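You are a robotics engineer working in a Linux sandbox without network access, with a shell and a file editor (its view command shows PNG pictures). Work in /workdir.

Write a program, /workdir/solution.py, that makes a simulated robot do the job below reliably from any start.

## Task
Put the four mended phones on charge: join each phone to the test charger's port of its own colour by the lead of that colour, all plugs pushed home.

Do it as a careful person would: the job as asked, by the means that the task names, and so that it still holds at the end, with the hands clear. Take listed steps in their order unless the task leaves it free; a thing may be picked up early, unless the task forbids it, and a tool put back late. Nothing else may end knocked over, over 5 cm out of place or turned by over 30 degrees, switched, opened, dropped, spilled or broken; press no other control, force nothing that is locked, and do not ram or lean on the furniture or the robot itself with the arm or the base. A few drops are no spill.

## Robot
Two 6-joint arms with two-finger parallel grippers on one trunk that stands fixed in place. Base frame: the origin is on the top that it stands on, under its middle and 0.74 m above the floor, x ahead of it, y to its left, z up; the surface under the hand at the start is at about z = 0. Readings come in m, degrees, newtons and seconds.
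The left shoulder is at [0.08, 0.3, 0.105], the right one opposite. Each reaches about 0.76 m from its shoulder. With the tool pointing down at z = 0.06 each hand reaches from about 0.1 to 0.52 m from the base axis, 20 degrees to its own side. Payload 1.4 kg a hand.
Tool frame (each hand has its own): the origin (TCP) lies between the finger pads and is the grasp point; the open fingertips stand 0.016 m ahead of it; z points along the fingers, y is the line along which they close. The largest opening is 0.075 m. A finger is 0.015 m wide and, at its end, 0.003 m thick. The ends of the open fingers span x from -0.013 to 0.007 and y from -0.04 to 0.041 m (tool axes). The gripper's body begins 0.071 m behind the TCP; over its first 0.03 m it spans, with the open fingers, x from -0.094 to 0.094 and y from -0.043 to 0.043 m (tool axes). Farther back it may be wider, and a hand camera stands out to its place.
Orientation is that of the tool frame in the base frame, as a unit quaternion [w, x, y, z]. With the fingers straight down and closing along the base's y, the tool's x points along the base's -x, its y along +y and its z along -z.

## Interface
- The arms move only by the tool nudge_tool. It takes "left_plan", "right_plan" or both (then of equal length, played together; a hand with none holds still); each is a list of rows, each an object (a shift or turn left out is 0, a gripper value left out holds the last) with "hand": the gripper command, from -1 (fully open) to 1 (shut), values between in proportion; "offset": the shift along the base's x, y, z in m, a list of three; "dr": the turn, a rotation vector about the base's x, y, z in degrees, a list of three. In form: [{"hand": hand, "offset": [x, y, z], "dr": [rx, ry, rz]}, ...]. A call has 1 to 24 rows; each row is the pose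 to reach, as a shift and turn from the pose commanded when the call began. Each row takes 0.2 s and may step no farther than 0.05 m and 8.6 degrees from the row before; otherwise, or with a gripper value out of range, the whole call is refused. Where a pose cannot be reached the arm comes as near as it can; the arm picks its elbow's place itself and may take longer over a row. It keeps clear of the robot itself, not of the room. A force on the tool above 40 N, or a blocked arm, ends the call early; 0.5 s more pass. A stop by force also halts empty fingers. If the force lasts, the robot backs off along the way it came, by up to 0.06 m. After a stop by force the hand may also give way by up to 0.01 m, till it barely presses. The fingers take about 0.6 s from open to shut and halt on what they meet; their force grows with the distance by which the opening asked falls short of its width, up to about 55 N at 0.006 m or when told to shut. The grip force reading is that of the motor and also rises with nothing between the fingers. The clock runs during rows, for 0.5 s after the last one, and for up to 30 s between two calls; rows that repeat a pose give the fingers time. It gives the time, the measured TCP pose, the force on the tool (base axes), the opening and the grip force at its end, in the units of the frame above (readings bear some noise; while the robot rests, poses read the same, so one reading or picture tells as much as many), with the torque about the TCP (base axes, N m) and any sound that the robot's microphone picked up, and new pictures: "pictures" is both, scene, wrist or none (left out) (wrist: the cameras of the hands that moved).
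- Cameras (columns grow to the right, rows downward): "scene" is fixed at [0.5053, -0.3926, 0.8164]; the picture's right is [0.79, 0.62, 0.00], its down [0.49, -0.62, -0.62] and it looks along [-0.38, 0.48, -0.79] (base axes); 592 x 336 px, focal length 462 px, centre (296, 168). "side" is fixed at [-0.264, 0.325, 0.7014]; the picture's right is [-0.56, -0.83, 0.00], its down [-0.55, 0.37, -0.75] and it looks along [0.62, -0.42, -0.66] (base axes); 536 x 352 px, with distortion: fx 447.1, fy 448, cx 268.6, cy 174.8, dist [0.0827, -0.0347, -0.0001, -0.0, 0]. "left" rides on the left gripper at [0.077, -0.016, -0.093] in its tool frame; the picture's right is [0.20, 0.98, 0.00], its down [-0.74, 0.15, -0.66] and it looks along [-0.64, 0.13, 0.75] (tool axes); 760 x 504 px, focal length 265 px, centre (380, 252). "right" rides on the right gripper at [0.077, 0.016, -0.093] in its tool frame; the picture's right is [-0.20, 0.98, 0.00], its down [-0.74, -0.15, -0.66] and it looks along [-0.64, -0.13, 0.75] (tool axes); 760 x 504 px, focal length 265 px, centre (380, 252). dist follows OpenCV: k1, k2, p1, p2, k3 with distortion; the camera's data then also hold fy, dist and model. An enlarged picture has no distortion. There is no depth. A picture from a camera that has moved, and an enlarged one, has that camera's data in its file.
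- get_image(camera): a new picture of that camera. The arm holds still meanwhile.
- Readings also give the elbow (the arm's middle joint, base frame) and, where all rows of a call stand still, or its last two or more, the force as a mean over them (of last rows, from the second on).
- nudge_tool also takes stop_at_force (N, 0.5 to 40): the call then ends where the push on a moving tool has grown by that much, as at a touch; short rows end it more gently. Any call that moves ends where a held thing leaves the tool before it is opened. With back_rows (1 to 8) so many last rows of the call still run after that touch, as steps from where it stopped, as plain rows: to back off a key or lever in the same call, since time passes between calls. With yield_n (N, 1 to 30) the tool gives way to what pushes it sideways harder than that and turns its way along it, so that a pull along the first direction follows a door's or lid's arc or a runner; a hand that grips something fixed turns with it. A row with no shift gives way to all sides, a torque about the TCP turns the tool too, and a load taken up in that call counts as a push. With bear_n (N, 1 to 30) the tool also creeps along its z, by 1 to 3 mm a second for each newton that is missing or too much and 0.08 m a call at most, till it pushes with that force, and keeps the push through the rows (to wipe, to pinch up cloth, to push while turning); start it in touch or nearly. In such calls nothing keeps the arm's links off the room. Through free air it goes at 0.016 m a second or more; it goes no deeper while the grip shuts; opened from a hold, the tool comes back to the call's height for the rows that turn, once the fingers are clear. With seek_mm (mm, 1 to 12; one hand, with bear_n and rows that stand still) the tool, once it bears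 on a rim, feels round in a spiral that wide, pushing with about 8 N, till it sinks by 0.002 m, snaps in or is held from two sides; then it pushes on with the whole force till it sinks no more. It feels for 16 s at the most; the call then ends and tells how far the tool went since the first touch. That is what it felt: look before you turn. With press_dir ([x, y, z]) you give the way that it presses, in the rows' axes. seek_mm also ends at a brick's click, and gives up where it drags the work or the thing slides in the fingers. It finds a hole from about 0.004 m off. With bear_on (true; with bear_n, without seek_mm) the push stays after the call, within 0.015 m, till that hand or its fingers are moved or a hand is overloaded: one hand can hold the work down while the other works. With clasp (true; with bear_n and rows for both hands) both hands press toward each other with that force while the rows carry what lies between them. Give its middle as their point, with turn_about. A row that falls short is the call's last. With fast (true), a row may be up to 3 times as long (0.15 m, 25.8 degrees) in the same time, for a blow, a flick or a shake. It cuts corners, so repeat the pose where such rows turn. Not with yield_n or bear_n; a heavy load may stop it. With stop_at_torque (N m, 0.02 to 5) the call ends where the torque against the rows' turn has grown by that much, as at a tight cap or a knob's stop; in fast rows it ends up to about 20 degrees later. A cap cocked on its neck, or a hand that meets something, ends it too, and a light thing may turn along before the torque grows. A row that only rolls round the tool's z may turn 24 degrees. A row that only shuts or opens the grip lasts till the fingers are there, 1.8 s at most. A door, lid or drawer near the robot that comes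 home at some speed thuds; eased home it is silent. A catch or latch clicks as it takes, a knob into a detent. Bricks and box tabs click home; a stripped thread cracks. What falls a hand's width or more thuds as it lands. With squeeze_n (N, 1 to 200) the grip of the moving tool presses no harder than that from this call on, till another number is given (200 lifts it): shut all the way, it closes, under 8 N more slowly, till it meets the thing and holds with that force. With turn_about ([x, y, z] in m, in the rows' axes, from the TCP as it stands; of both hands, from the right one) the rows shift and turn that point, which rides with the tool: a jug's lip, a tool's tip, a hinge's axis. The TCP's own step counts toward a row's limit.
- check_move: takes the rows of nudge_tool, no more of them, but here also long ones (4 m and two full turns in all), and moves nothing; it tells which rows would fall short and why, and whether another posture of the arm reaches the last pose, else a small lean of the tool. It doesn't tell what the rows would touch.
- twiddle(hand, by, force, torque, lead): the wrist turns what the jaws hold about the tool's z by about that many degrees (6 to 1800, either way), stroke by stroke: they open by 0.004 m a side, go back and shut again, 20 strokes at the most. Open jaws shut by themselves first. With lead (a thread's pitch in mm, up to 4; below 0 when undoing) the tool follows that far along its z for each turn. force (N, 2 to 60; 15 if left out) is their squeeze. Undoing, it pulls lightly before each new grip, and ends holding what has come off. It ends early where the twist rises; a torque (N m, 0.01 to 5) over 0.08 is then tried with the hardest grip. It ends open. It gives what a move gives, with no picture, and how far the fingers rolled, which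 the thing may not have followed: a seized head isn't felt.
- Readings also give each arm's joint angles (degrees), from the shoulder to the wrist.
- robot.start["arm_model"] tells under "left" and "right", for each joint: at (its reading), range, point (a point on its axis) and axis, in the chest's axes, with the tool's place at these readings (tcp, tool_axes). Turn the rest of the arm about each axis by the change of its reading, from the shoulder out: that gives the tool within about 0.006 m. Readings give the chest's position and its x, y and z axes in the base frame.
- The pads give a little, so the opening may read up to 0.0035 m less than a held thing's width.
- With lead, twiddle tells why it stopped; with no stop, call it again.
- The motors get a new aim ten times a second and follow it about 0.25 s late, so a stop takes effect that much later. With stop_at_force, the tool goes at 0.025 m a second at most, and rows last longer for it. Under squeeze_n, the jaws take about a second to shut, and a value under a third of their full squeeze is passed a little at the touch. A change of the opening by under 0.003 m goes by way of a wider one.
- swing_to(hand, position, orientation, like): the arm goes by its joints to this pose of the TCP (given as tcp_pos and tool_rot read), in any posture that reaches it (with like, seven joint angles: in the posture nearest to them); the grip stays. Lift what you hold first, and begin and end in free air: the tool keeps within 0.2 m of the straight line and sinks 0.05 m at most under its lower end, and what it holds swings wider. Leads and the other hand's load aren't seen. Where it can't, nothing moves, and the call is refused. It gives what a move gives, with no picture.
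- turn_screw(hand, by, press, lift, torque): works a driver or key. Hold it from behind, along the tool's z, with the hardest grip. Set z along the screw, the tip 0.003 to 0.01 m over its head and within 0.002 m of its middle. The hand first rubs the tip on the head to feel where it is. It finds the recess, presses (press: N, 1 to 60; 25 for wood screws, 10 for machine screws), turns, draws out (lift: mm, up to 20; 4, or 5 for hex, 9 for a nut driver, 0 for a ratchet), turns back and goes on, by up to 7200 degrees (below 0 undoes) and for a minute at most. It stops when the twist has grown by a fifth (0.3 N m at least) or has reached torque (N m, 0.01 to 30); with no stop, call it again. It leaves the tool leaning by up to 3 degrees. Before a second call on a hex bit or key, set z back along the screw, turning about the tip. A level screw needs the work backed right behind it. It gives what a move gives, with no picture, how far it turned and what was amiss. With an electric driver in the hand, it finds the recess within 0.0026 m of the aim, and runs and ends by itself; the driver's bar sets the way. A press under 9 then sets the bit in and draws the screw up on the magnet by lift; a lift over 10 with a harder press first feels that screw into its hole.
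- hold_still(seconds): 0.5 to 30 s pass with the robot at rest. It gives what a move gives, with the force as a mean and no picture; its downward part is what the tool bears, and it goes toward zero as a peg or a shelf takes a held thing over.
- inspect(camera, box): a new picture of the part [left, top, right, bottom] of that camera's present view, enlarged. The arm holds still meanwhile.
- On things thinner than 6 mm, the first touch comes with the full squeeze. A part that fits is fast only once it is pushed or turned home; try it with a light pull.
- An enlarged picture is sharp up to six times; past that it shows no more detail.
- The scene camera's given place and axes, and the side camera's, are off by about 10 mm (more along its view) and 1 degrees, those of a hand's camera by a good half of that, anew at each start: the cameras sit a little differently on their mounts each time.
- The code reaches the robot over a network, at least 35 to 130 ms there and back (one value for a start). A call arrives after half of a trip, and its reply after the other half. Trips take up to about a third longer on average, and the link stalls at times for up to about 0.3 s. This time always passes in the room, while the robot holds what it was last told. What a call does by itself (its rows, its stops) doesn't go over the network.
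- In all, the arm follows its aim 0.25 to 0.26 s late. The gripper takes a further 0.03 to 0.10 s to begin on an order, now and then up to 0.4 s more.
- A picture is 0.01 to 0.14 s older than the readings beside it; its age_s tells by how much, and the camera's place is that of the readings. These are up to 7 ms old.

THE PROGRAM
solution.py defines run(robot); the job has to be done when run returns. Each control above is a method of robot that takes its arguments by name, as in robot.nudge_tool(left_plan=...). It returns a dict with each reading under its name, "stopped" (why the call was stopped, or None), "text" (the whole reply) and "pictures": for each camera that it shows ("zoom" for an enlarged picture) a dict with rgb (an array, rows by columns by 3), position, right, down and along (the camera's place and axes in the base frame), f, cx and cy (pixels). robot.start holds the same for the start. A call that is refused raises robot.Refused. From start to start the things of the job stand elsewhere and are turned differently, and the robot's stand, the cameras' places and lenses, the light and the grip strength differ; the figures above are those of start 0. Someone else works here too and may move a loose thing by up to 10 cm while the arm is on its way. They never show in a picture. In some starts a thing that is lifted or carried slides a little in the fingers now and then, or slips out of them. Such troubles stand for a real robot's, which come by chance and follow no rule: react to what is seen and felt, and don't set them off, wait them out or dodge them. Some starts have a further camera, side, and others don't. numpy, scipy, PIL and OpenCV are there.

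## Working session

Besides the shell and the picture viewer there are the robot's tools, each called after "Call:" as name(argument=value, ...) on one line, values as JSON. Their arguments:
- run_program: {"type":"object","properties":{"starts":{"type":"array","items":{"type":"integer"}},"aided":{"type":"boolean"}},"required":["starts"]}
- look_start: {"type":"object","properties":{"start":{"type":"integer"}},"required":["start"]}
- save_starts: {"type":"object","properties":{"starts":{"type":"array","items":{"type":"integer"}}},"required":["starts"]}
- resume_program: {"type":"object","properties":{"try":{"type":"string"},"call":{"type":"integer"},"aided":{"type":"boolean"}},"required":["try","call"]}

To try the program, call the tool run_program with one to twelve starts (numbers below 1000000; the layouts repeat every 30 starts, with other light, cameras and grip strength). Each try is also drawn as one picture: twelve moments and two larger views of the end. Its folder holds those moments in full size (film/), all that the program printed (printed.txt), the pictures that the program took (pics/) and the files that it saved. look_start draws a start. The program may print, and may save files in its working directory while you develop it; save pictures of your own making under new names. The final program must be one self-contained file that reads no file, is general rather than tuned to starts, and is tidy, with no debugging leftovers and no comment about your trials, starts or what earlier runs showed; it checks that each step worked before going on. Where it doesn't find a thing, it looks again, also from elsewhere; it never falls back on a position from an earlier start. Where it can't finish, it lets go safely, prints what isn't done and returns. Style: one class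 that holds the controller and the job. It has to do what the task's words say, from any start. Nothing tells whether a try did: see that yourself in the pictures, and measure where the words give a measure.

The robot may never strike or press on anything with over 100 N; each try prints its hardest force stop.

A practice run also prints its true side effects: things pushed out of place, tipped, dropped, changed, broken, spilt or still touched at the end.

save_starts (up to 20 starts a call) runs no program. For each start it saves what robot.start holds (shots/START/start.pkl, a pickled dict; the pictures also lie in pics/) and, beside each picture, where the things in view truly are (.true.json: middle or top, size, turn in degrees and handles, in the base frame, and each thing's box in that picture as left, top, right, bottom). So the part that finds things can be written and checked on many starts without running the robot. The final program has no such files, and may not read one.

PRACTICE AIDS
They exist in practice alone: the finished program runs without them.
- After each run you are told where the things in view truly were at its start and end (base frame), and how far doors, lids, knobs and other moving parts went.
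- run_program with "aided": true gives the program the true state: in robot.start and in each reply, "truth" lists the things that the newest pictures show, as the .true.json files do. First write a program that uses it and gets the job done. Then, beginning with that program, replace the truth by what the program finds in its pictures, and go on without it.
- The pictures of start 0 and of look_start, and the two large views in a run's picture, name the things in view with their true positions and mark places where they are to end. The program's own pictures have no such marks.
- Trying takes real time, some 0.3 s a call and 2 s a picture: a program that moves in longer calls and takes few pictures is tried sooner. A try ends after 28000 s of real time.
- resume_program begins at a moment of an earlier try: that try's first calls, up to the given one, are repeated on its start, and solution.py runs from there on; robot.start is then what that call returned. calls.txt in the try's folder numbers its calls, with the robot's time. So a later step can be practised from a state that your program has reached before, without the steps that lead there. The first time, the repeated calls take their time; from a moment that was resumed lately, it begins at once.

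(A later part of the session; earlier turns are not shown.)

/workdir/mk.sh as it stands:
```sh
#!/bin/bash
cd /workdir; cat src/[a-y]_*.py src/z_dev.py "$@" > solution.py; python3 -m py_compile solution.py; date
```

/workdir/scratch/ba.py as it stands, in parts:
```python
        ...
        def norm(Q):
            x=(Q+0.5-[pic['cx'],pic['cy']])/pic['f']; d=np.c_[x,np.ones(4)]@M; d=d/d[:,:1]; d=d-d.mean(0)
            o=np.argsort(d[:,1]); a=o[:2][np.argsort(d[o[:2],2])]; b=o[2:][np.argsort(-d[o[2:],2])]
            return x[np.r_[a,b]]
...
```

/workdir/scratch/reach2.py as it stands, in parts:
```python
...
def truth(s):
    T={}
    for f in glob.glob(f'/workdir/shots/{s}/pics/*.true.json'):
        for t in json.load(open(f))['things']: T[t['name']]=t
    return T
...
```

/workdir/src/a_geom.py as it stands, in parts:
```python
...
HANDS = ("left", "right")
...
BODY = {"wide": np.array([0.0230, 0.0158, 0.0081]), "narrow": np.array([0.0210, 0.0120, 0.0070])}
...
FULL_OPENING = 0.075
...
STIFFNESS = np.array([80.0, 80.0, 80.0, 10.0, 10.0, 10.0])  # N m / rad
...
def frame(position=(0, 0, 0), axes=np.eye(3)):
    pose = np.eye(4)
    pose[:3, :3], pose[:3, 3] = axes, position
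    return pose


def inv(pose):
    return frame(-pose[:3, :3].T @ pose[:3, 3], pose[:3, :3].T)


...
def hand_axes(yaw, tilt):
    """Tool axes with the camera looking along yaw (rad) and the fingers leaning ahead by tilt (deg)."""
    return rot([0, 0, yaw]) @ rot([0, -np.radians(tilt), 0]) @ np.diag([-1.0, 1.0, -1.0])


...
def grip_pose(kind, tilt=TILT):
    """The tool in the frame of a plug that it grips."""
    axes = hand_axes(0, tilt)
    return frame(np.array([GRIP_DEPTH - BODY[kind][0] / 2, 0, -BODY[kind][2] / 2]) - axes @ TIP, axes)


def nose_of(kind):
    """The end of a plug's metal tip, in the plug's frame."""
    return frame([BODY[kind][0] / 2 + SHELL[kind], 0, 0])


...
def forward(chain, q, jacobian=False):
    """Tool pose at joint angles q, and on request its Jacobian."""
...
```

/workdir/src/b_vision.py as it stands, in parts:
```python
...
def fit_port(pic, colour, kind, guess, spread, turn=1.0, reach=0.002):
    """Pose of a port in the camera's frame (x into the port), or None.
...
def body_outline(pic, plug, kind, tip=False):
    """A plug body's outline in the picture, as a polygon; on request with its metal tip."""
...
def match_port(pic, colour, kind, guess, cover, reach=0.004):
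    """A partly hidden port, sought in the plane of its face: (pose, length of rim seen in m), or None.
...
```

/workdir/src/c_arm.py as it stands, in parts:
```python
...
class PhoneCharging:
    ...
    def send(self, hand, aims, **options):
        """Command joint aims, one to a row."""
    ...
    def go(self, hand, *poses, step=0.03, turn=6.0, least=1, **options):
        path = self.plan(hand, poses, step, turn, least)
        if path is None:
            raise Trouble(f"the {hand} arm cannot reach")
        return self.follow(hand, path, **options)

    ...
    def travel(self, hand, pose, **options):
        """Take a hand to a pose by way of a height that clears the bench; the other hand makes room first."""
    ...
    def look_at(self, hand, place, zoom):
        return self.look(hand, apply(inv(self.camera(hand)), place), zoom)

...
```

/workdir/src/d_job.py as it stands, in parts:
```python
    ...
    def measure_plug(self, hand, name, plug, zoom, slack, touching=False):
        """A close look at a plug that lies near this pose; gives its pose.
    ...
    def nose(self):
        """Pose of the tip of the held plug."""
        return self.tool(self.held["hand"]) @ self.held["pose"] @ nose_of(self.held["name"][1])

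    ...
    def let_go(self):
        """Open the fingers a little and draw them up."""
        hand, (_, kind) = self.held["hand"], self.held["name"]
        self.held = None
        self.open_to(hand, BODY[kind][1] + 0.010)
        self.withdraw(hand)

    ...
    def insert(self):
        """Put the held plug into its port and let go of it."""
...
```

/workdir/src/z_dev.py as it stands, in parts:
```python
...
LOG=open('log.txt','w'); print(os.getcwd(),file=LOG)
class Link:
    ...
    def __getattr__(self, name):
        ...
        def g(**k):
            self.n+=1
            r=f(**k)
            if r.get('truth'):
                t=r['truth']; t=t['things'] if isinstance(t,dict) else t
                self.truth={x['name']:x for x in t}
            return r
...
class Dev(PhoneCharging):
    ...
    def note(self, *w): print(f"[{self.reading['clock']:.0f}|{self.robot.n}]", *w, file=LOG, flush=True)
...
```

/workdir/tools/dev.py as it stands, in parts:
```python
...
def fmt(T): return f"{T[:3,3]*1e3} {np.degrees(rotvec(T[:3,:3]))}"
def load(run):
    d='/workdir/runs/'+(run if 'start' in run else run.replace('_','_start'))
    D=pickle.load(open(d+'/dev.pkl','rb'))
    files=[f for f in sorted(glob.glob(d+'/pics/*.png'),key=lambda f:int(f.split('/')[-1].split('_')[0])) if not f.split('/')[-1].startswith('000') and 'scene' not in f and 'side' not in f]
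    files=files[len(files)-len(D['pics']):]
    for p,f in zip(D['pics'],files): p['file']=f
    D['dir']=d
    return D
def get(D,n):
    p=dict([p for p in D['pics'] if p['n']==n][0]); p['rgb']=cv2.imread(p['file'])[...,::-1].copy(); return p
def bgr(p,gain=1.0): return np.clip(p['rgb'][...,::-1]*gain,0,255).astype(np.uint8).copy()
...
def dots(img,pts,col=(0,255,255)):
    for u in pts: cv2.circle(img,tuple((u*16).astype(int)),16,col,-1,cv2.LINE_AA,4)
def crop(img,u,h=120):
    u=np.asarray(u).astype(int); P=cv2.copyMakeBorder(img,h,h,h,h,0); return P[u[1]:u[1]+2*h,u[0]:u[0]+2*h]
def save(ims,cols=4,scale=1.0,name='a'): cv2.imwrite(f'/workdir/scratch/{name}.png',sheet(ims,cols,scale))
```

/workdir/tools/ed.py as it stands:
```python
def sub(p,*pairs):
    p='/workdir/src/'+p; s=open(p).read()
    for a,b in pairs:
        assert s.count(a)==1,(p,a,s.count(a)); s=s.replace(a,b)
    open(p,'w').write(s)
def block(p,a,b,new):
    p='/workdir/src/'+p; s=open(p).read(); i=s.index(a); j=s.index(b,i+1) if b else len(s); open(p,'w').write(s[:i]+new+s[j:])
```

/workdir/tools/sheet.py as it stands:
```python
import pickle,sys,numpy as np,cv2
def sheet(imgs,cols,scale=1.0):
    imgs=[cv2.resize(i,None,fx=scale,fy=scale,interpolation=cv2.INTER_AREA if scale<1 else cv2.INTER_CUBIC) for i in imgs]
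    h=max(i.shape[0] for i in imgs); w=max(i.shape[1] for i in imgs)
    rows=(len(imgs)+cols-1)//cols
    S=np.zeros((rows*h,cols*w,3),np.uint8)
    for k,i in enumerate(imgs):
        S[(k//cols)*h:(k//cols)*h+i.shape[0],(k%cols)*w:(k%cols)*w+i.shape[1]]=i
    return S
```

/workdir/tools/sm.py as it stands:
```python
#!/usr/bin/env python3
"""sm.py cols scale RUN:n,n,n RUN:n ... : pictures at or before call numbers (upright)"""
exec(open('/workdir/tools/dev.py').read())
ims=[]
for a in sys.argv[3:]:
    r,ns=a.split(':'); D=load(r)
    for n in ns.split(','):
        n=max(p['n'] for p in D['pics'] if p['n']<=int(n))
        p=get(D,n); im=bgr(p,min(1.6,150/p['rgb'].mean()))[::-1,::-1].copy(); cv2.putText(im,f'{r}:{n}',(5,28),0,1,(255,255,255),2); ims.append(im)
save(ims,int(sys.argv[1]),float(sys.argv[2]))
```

View /workdir/scratch/a.png

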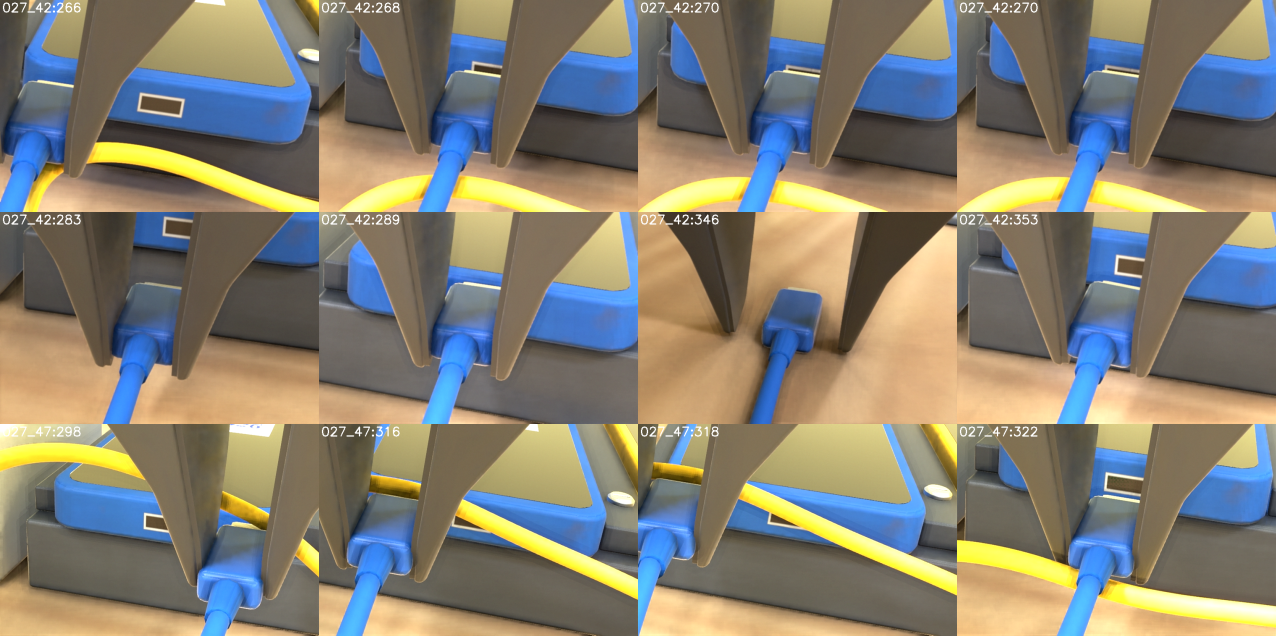

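```bash
cd /workdir && cat > scratch/g1.py <<'EOF'
exec(open('/workdir/tools/dev.py').read())
D=load('027_42'); st=D['state']; name=('blue','narrow'); ims=[]
for n in (266,351):
    pic=get(D,n); port=st['ports'][name]; held=pic['held']
    cover = body_outline(pic, inv(pic["mount"]) @ held["pose"], name[1], tip=True)
    found = match_port(pic, *name, inv(pic["pose"]) @ port, cover, 0.009)
    print(n,fmt(pic['pose']),fmt(inv(port)@pic['pose']@found[0]),np.linalg.norm(found[0][:3,3]))
    im=bgr(pic)
    for sp in (0.006,0.02):
        fit=fit_port(pic,*name,found[0],sp,reach=0.001); print('  ',fit['share'],fmt(inv(port)@pic['pose']@fit['pose']),np.linalg.norm(fit['pose'][:3,3]))
    dots(im,fit['pixels']); ims.append(cv2.resize(crop(im,fit['pixels'].mean(0),90),None,fx=3,fy=3))
save(ims,2,1)
EOF
python3 scratch/g1.py; cp scratch/a.png scratch/b.png; python3 tools/sm.py 3 0.55 027_47:133,156,260,284,294,296; grep "  port " runs/027_start*/log.txt | sed 's/np.float64//g' | python3 -c "
import sys,re,numpy as np
v=[(l.split('/')[1],float(re.findall(r\"'\[ *([-\d.]+)\",l)[0])) for l in sys.stdin if \"'[\" in l]
print(np.percentile([x for _,x in v],[0,5,25,50,75,95,100]),[a for a in v if abs(a[1])>5])"
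```

```text
266 [214.85 -56.76 102.02] [75.97 96.52 58.21] [-0.  -0.4 -0.2] [0. 0. 0.] 0.17562807169612915
   1.0 [-8.82  0.23  3.87] [-0.33  0.3  -0.  ] 0.1658895268818081
   1.0 [-8.89  0.24  3.9 ] [-0.32  0.26  0.03] 0.16581362031877203
351 [215.98 -54.51 101.69] [76.1  96.   59.06] [0.   1.   6.45] [0. 0. 0.] 0.17184058962227666
   1.0 [6.54 0.46 3.66] [-0.31  0.3   0.22] 0.1789651150185884
   1.0 [6.61 0.46 3.63] [-0.32  0.34  0.19] 0.17904175696048394
[-8.82    0.0525  2.14    3.445   4.4625  6.36    7.85  ] [('027_start30', 6.36), ('027_start30', 6.41), ('027_start30', 5.51), ('027_start32', 6.36), ('027_start32', 5.58), ('027_start32', 6.05), ('027_start32', 5.05), ('027_start32', 6.21), ('027_start32', 6.32), ('027_start34', 6.6), ('027_start40', 5.03), ('027_start42', 7.85), ('027_start42', 5.11), ('027_start42', -8.82), ('027_start42', 6.54), ('027_start43', 5.3), ('027_start43', 6.16), ('027_start49', 5.2), ('027_start50', 5.24), ('027_start55', 5.47), ('027_start55', 6.31), ('027_start56', 5.71), ('027_start57', 5.84)]
```

View /workdir/scratch/a.png

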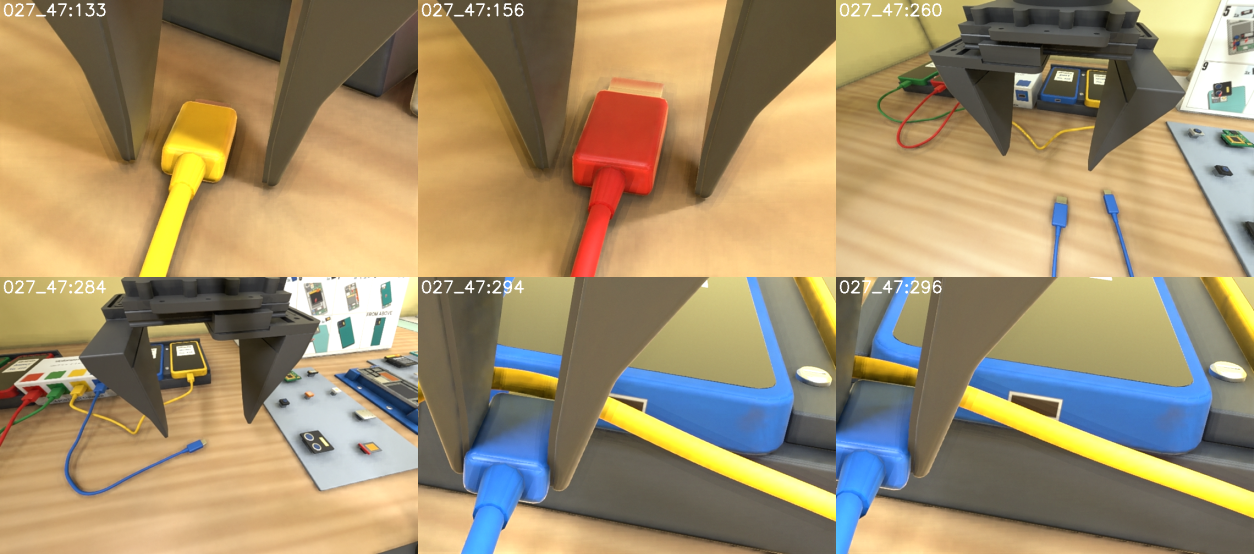

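View /workdir/scratch/b.png

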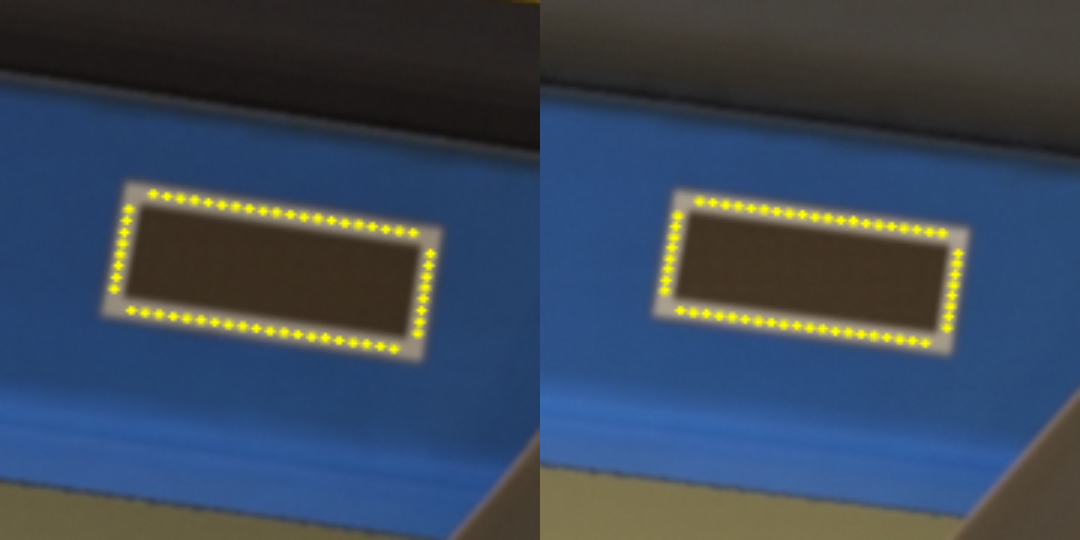

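```bash
cd /workdir && SC=800 python3 tools/ov.py 3 1 027_32:42,68,87,145 027_40:61,75,89,131 027_56:46,62,76,113; for s in 32 40 56; do echo == $s; grep "PLAN\|costs\|MOVE" runs/027_start$s/log.txt | sed 's/np.float64//g' | awk '/MOVE/{print p2; print p1; n++} {p2=p1; p1=$0} n>6{exit}' | cut -c1-150 | tr -d "'" ; done
```

```text
== 32
[58|40] PLAN (green, blue, yellow, red) [yellow, red] []
[62|42] PLAN (green, blue, yellow, red) [yellow, red] []
[80|52] PLAN (green, blue, yellow, red) [yellow, red] []
[83|54] PLAN (green, blue, yellow, red) [yellow, red] []
[111|68] PLAN (green, blue, yellow, red) [yellow] [yellow]
[111|68]   costs [((3.3), (yellow, wide))]
[151|87] PLAN (green, blue, yellow, red) [yellow] [yellow]
[151|87]   costs [((6.3), (yellow, narrow))]
[177|100] PLAN (green, blue, yellow, red) [yellow] [yellow]
[177|100]   costs [((7.5), (yellow, narrow))]
[199|112] PLAN (green, blue, yellow, red) [yellow] [yellow]
[199|112]   costs [((8.1), (yellow, wide))]
[235|129] PLAN (green, blue, yellow, red) [yellow] [yellow]
[235|129]   costs [((7.4), (yellow, wide))]
== 40
[68|45] PLAN (yellow, red, green, blue) [green, blue, yellow] [blue]
[68|45]   costs [((0.4), (blue, wide))]
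[96|59] PLAN (yellow, red, green, blue) [green, yellow] []
[98|61] PLAN (yellow, red, green, blue) [green, yellow] []
[124|75] PLAN (yellow, red, green, blue) [green] [green]
[124|75]   costs [((6.0), (green, narrow))]
[151|89] PLAN (yellow, red, green, blue) [green] [green]
[151|89]   costs [((6.9), (green, narrow))]
[182|103] PLAN (yellow, red, green, blue) [green] [green]
[182|103]   costs [((6.8), (green, narrow))]
[208|117] PLAN (yellow, red, green, blue) [green] [green]
[208|117]   costs [((6.9), (green, narrow))]
[233|131] PLAN (yellow, red, green, blue) [green] [green]
[233|131]   costs [((6.3), (green, wide))]
== 56
[61|44]   costs [((3.5), (green, wide))]
[66|46] PLAN (yellow, red, green, blue) [green, yellow] []
[96|62] PLAN (yellow, red, green, blue) [green, yellow] [yellow]
[96|62]   costs [((5.3), (yellow, narrow))]
[123|76] PLAN (yellow, red, green, blue) [green, yellow] [yellow]
[123|76]   costs [((6.1), (yellow, narrow))]
[198|113] PLAN (yellow, red, green, blue) [green] [green]
[198|113]   costs [((2.5), (green, narrow))]
[284|155] PLAN (yellow, red, green, blue) [] []
[284|155]   costs []
[315|169] PLAN (yellow, red, green, blue) [] []
[315|169]   costs []
[364|193] PLAN (yellow, red, green, blue) [] []
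[364|193]   costs []
```

View /workdir/scratch/a.png

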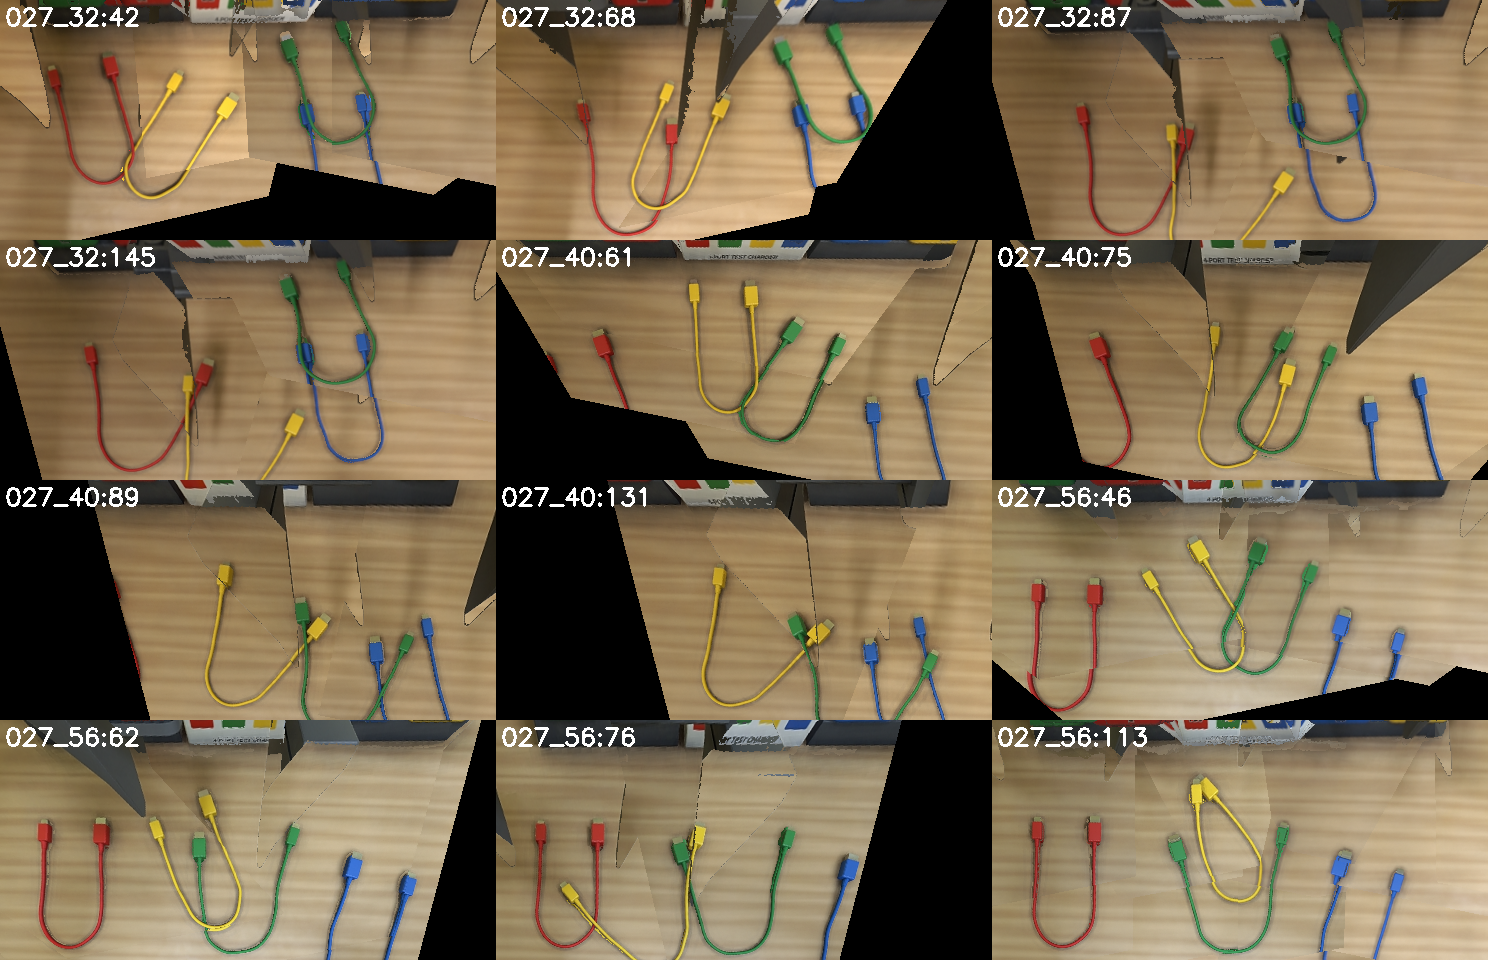

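```bash
cd /workdir && head -c 1500 runs/027_start47/calls.txt; echo; cat runs/02[467]_start*/calls.txt | grep -io "heard[^;|]*" | sort | uniq -c; grep -c . runs/027_start47/calls.txt; ls runs/027_start47/pics | tail -3; python3 - <<'EOF'
import glob,re,numpy as np
a=[];b=[]
for f in sorted(glob.glob('/workdir/runs/02[467]_start*/log.txt')):
    k=0; s=[]
    for l in open(f):
        w=l.split()
        if len(w)<2: continue
        if w[1]=='sight': s.append(0 if 'None' in l else int(re.findall(r'\((\d+)',l)[0]))
        if w[1]=='TRY':
            if len(s)>=2: a.append((s[-2],s[-1],'True' in l,w[3][2]+w[4][1]))
            s=[]
for lo,hi in ((0,1),(1,9.5),(9.5,13),(13,100)):
    v=[x for x in a if lo<=x[0]<hi]; print(lo,hi,len(v),sum(x[2] for x in v),[x[3] for x in v][:12])
EOF
```

```text
1 2.8 s nudge_tool
2 2.8 s inspect
3 5.1 s nudge_tool
4 5.1 s inspect
5 7.7 s nudge_tool
6 7.8 s inspect
7 8.1 s inspect
8 10.8 s nudge_tool
9 10.9 s inspect
10 11.2 s inspect
11 14.9 s nudge_tool
12 15.0 s inspect
13 15.3 s inspect
14 18.1 s nudge_tool
15 18.2 s inspect
16 18.4 s inspect
17 20.7 s nudge_tool
18 23.5 s nudge_tool
19 23.6 s inspect
20 25.9 s nudge_tool
21 25.9 s inspect
22 28.3 s nudge_tool
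23 28.4 s inspect
24 31.2 s nudge_tool
25 31.2 s inspect
26 31.5 s inspect
27 34.2 s nudge_tool
28 34.2 s inspect
29 34.5 s inspect
30 38.1 s nudge_tool
31 38.2 s inspect
32 38.4 s inspect
33 41.3 s nudge_tool
34 41.4 s inspect
35 41.6 s inspect
36 46.0 s nudge_tool
37 46.1 s get_image
38 49.1 s nudge_tool
39 49.2 s get_image
40 53.9 s nudge_tool
41 56.5 s nudge_tool
42 56.5 s get_image
43 62.8 s nudge_tool
44 65.8 s nudge_tool
45 65.9 s get_image
46 69.8 s nudge_tool
47 74.2 s nudge_tool
48 74.2 s inspect
49 78.3 s nudge_tool
50 78.3 s inspect
51 80.6 s nudge_tool
52 82.4 s nudge_tool
53 86.0 s nudge_tool
54 87.7 s nudge_tool
55 89.1 s nudge_tool
56 90.8 s nudge_tool
57 93.6 s nudge_tool
58 93.7 s get_image
59 97.1 s nudge_tool
60 97.1 s get_image
61 100.4 s nudge_tool
62 100.5 s get_image
63 105.2 s nudge_tool
64 105.2 s inspect
65 108.8 s nudge_tool
66 108.9 s inspect
67 111.0 s nudge_tool
68 112.8 s nudge_tool
69 116.3 s nudge_tool
70 118.1 s nudge_tool
71 119.4 s nudge_tool
72 121.2 s nudge_tool
73 124.0 s nudge_tool
74 124.0 s get_image
75 127.6 s nudge_tool
76 127.6 
430
477_zoom.png
478_zoom.json
478_zoom.png
0 1 2 0 ['rw', 'bn']
1 9.5 6 3 ['gn', 'bn', 'bn', 'bn', 'yn', 'gn']
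9.5 13 11 7 ['yn', 'yn', 'gn', 'gn', 'gn', 'bn', 'yn', 'bw', 'bn', 'gn', 'gn']
13 100 292 243 ['gw', 'gw', 'gn', 'gn', 'bw', 'yw', 'yn', 'rw', 'rn', 'gw', 'gn', 'bw']
```

```bash
cd /workdir && python3 - <<'EOF'
import sys; sys.path.insert(0,'tools')
from ed import *
sub('z_dev.py',("            if r.get('truth'):","            for l in r.get('text','').split('\\n'):\n                if 'heard' in l: print(f\"[{r.get('clock',0):.0f}|{self.n}] HEARD\",l,file=LOG,flush=True)\n            if r.get('truth'):"))
EOF
grep MARK runs/027_start47/log.txt | tail -3; cat > scratch/e13.py <<'EOF'
RESUME=('027_start47','end')
def truth_of(job,name):
    t=job.robot.truth.get(f'{name[1]} {name[0]} plug'); return t and (np.round(np.array(t['centre'])*1e3,1).tolist(),t.get('yaw'),t.get('tilt'))
def top(job,name):
    seat=job.seat(name); hand=HANDS[int(seat[1,3]<0.0)]
    job.travel(hand,frame([seat[0,3]+0.03,seat[1,3],0.085],hand_axes(0,0)),grip=-1)
    job.look_at(hand,seat[:3,3],6); job.note('TOP',name,truth_of(job,name))
def grab(job,name,hand):
    kind=name[1]; arm=job.arms[hand]; plug=job.seat(name); grip=grip_pose(kind)
    job.travel(hand, frame([0, 0, 0.03]) @ plug @ grip, grip=1 - 2 * (BODY[kind][1] + 0.013) / FULL_OPENING)
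    try: plug=job.measure_plug(hand,name,plug,4.5,0.012)
    except Trouble: job.note('nofit')
    plug=frame(plug[:3,3],job.seat(name)[:3,:3])
    job.go(hand, frame([0, 0, 0.012]) @ plug @ grip, plug @ grip, step=0.004, learn=False)
    job.look_at(hand,plug[:3,3],4.5); job.note('around',truth_of(job,name))
    job.send(hand,[arm['aim']]*3,grip=1); job.look_at(hand,plug[:3,3],4.5); job.note('shut',job.reading[hand+'_grip_width'],truth_of(job,name))
    job.held={'hand':hand,'name':name,'pose':inv(grip)}
def load(job,force,steps):
    hand,name=job.held['hand'],job.held['name']; arm=job.arms[hand]
    pose,jac=forward(arm['chain'],arm['q'],True); lever=pose[:3,:3]@(job.held['pose']@nose_of(name[1]))[:3,3]
    give=jac.T@np.r_[force,np.cross(lever,force)]/STIFFNESS; a0=arm['aim'].copy()
    for s in steps:
        job.send(hand,[(arm['aim']+a0+give*s)/2,a0+give*s,a0+give*s]); job.look_at(hand,job.nose()[:3,3],4.5); job.note('load',force,s,fmt(inv(job.ports[name])@job.nose()),truth_of(job,name))
def experiment(job):
    for name in sorted(job.ports,key=lambda n:-job.ports[n][1,3]): top(job,name)
    name=('yellow','narrow'); grab(job,name,'right'); load(job,np.array([1.,0,0]),(5,9,13,0)); job.let_go(); top(job,name)
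    name=('blue','narrow')
    for F in (3,6,9,13):
        grab(job,name,'right'); load(job,np.array([0,1.,0]),(F,0)); job.let_go(); top(job,name)
    name=('green','narrow'); grab(job,name,'left'); load(job,np.array([-1.,0,0]),(4,7,10,13,16))
EOF
./mk.sh scratch/e13.py
```

```text
[750|392] MARK m14 392
[800|416] MARK m15 416
[815|429] MARK end 429
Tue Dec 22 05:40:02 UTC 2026
```

Call:
resume_program(try="027_start47", call=429, aided=true)

```text
start 47: the program ran to its end; ended at 942 s after 109 calls; force stops 0; side effects: ch lead green c is still touched; picture: runs/028_start47/film.png
truly, at the start (base frame, m): green lead middle [0.226, 0.071, 0.002]; wide green plug middle [0.32, 0.063, 0.004], turned -117.0 degrees; narrow green plug middle [0.287, -0.001, 0.004], turned -117.0 degrees; red lead middle [0.202, 0.29, 0.004]; wide red plug middle [0.293, 0.267, 0.005], turned -80.0 degrees; narrow red plug middle [0.282, 0.339, 0.004], turned -82.0 degrees; blue lead middle [0.248, -0.123, 0.002]; wide blue plug middle [0.316, -0.057, 0.004], turned -68.0 degrees; narrow blue plug middle [0.342, -0.124, 0.004], turned -68.0 degrees; yellow lead middle [0.228, 0.238, 0.002]; wide yellow plug middle [0.279, 0.158, 0.004], turned -125.0 degrees; narrow yellow plug middle [0.32, 0.217, 0.004], turned -125.0 degrees; green phone middle [0.459, 0.325, 0.031], turned -90.0 degrees; logic board middle [0.365, -0.315, 0.015], turned -86.0 degrees; large camera middle [0.365, -0.259, 0.016], turned -86.0 degrees; red phone middle [0.459, 0.237, 0.031], turned -90.0 degrees
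truly, at the end (base frame, m): green lead middle [0.273, 0.219, 0.018]; wide green plug middle [0.373, 0.128, 0.031], turned -90.0 degrees; narrow green plug middle [0.287, 0.32, 0.011], turned -89.0 degrees; red lead middle [0.288, 0.201, 0.017]; wide red plug middle [0.373, 0.164, 0.031], turned -90.0 degrees; narrow red plug middle [0.373, 0.237, 0.031], turned -90.0 degrees; blue lead middle [0.289, 0.045, 0.012]; wide blue plug middle [0.373, 0.056, 0.031], turned -90.0 degrees; narrow blue plug middle [0.353, 0.09, 0.004], turned -38.0 degrees; yellow lead middle [0.305, 0.037, 0.034]; wide yellow plug middle [0.373, 0.092, 0.031], turned -90.0 degrees; narrow yellow plug middle [0.338, -0.048, 0.006], turned -103.0 degrees; green phone middle [0.373, 0.323, 0.027], turned -87.0 degrees; logic board middle [0.365, -0.315, 0.015], turned -86.0 degrees; large camera middle [0.365, -0.259, 0.016], turned -86.0 degrees; earpiece middle [0.365, -0.371, 0.015], turned -89.0 degrees
```

```bash
cd /workdir && cat runs/028_start47/log.txt | sed 's/np.float64//g' | cut -c1-190; python3 tools/sm.py 4 0.42 028_47:431,433,435,437,439,441,443,445,447,449,450,452
```

```text
/workdir/runs/028_start47
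[820|432] TOP ('green', 'narrow') ([373.0, 325.0, 31.0], -90.0, 90)
[822|434] TOP ('red', 'narrow') ([373.0, 237.0, 31.0], -90.0, 90)
[824|436] TOP ('red', 'wide') ([373.0, 164.0, 31.0], -90.0, 90)
[826|438] TOP ('green', 'wide') ([373.0, 128.0, 31.0], -90.0, 90)
[828|440] TOP ('yellow', 'wide') ([373.0, 92.0, 31.0], -90.0, 90)
[830|442] TOP ('blue', 'wide') ([373.0, 56.0, 31.0], -90.0, 90)
[838|445] TOP ('blue', 'narrow') ([353.0, 90.0, 4.0], -38.0, 90)
[840|447] TOP ('yellow', 'narrow') ([338.0, -48.0, 6.0], -103.0, 90)
[842|449]   close 0.27 ((0.38), '[ 364.52 -115.38   39.37] [ 4.46 17.85  7.51]') 0.29 0.00 0.38
[842|449] nofit
[847|451] around ([338.0, -48.0, 6.0], -103.0, 90)
[848|453] shut 0.0001 ([338.0, -48.0, 6.0], -103.0, 90)
[849|455] load [1. 0. 0.] 5 [16.53  0.49  0.67] [ 0.18 -1.91 -0.29] ([338.0, -48.0, 6.0], -103.0, 90)
[850|457] load [1. 0. 0.] 9 [18.27 -0.16  1.27] [ 0.19 -2.18 -0.52] ([338.0, -48.0, 6.0], -103.0, 90)
[852|459] load [1. 0. 0.] 13 [19.17 -0.69  1.73] [ 0.12 -2.4  -0.64] ([338.0, -48.0, 6.0], -103.0, 90)
[853|461] load [1. 0. 0.] 0 [13.92  1.79 -0.8 ] [ 0.07 -1.56  0.1 ] ([338.0, -48.0, 6.0], -103.0, 90)
[859|465] TOP ('yellow', 'narrow') ([338.0, -48.0, 6.0], -103.0, 90)
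[862|467]   close 0.31 ((0.46), '[361.3  -27.59  42.5 ] [ -4.69  18.2  -11.36]') 0.26 0.00 0.46
[862|467] nofit
[865|469] around ([353.0, 90.0, 4.0], -38.0, 90)
[867|471] shut 0.0 ([353.0, 90.0, 4.0], -38.0, 90)
[868|473] load [0. 1. 0.] 3 [13.   12.35  1.08] [ 2.44 -1.36  0.58] ([353.0, 90.0, 4.0], -38.0, 90)
[869|475] load [0. 1. 0.] 0 [12.75  4.62 -0.25] [ 0.97 -1.17  0.04] ([353.0, 90.0, 4.0], -38.0, 90)
[875|479] TOP ('blue', 'narrow') ([353.0, 90.0, 4.0], -38.0, 90)
[878|481]   close 0.3 ((0.37), '[361.11 -28.04  42.9 ] [ 2.6  19.13  4.6 ]') 0.27 0.00 0.37
[878|481] nofit
[882|483] around ([353.0, 90.0, 4.0], -38.0, 90)
[883|485] shut 0.0 ([353.0, 90.0, 4.0], -38.0, 90)
[884|487] load [0. 1. 0.] 6 [10.53 34.05  4.77] [ 6.67 -1.48  1.5 ] ([353.0, 90.0, 4.0], -38.0, 90)
[886|489] load [0. 1. 0.] 0 [ 8.16 11.05 -0.86] [ 1.94 -0.87  0.02] ([353.0, 90.0, 4.0], -38.0, 90)
[892|493] TOP ('blue', 'narrow') ([353.0, 90.0, 4.0], -38.0, 90)
[894|495]   close 0.3 ((0.38), '[360.77 -27.2   43.98] [ 2.12 19.52  3.28]') 0.26 0.33 0.38
[894|495] nofit
[898|497] around ([353.0, 90.0, 4.0], -38.0, 90)
[899|499] shut 0.0001 ([353.0, 90.0, 4.0], -38.0, 90)
[900|501] load [0. 1. 0.] 9 [12.55 52.53 10.97] [11.28 -1.74  2.59] ([353.0, 90.0, 4.0], -38.0, 90)
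[902|503] load [0. 1. 0.] 0 [10.41  7.63  1.01] [ 2.2  -0.55 -0.66] ([353.0, 90.0, 4.0], -38.0, 90)
[908|507] TOP ('blue', 'narrow') ([353.0, 90.0, 4.0], -38.0, 90)
[910|509]   close 0.3 ((0.37), '[361.48 -27.41  43.66] [ 3.3  18.99  5.7 ]') 0.24 0.33 0.37
[910|509] nofit
[914|511] around ([353.0, 90.0, 4.0], -38.0, 90)
[916|513] shut 0.0001 ([353.0, 90.0, 4.0], -38.0, 90)
[917|515] load [0. 1. 0.] 13 [ 6.78 81.34 15.5 ] [15.76 -1.83  6.16] ([353.0, 90.0, 4.0], -38.0, 90)
[919|517] load [0. 1. 0.] 0 [ 6.78 12.1  -1.76] [ 1.92 -0.05  0.96] ([353.0, 90.0, 4.0], -38.0, 90)
[924|521] TOP ('blue', 'narrow') ([353.0, 90.0, 4.0], -38.0, 90)
[930|524]   close 0.59 ((0.5), '[367.22 317.84  33.07] [-1.49  0.18 -1.29]') 0.50 0.50 0.41
[934|526] around ([373.0, 325.0, 31.0], -90.0, 90)
[935|528] shut 0.0112 ([373.0, 324.0, 31.0], -89.0, 91)
[937|530] load [-1.  0.  0.] 4 [ 5.03  0.81 -2.46] [ 0.15  1.01 -0.04] ([373.0, 324.0, 31.0], -89.0, 91)
[938|532] load [-1.  0.  0.] 7 [ 2.82  1.07 -3.16] [ 0.15  1.5  -0.26] ([373.0, 324.0, 31.0], -89.0, 91)
[939|534] load [-1.  0.  0.] 10 [-0.32  1.08 -3.56] [ 0.17  2.06 -0.18] ([371.0, 324.0, 31.0], -89.0, 90)
[940|536] load [-1.  0.  0.] 13 [-74.68  -2.58 -26.21] [-0.77 17.33  0.14] ([295.0, 320.0, 10.0], -89.0, 80)
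[942|538] load [-1.  0.  0.] 16 [-85.12  -3.16 -26.09] [-0.91 19.59  0.15] ([287.0, 320.0, 11.0], -89.0, 79)Traceback (most recent call last):
  File "/workdir/tools/sm.py", line 8, in <module>
    n=max(p['n'] for p in D['pics'] if p['n']<=int(n))
ValueError: max() iterable argument is empty
```

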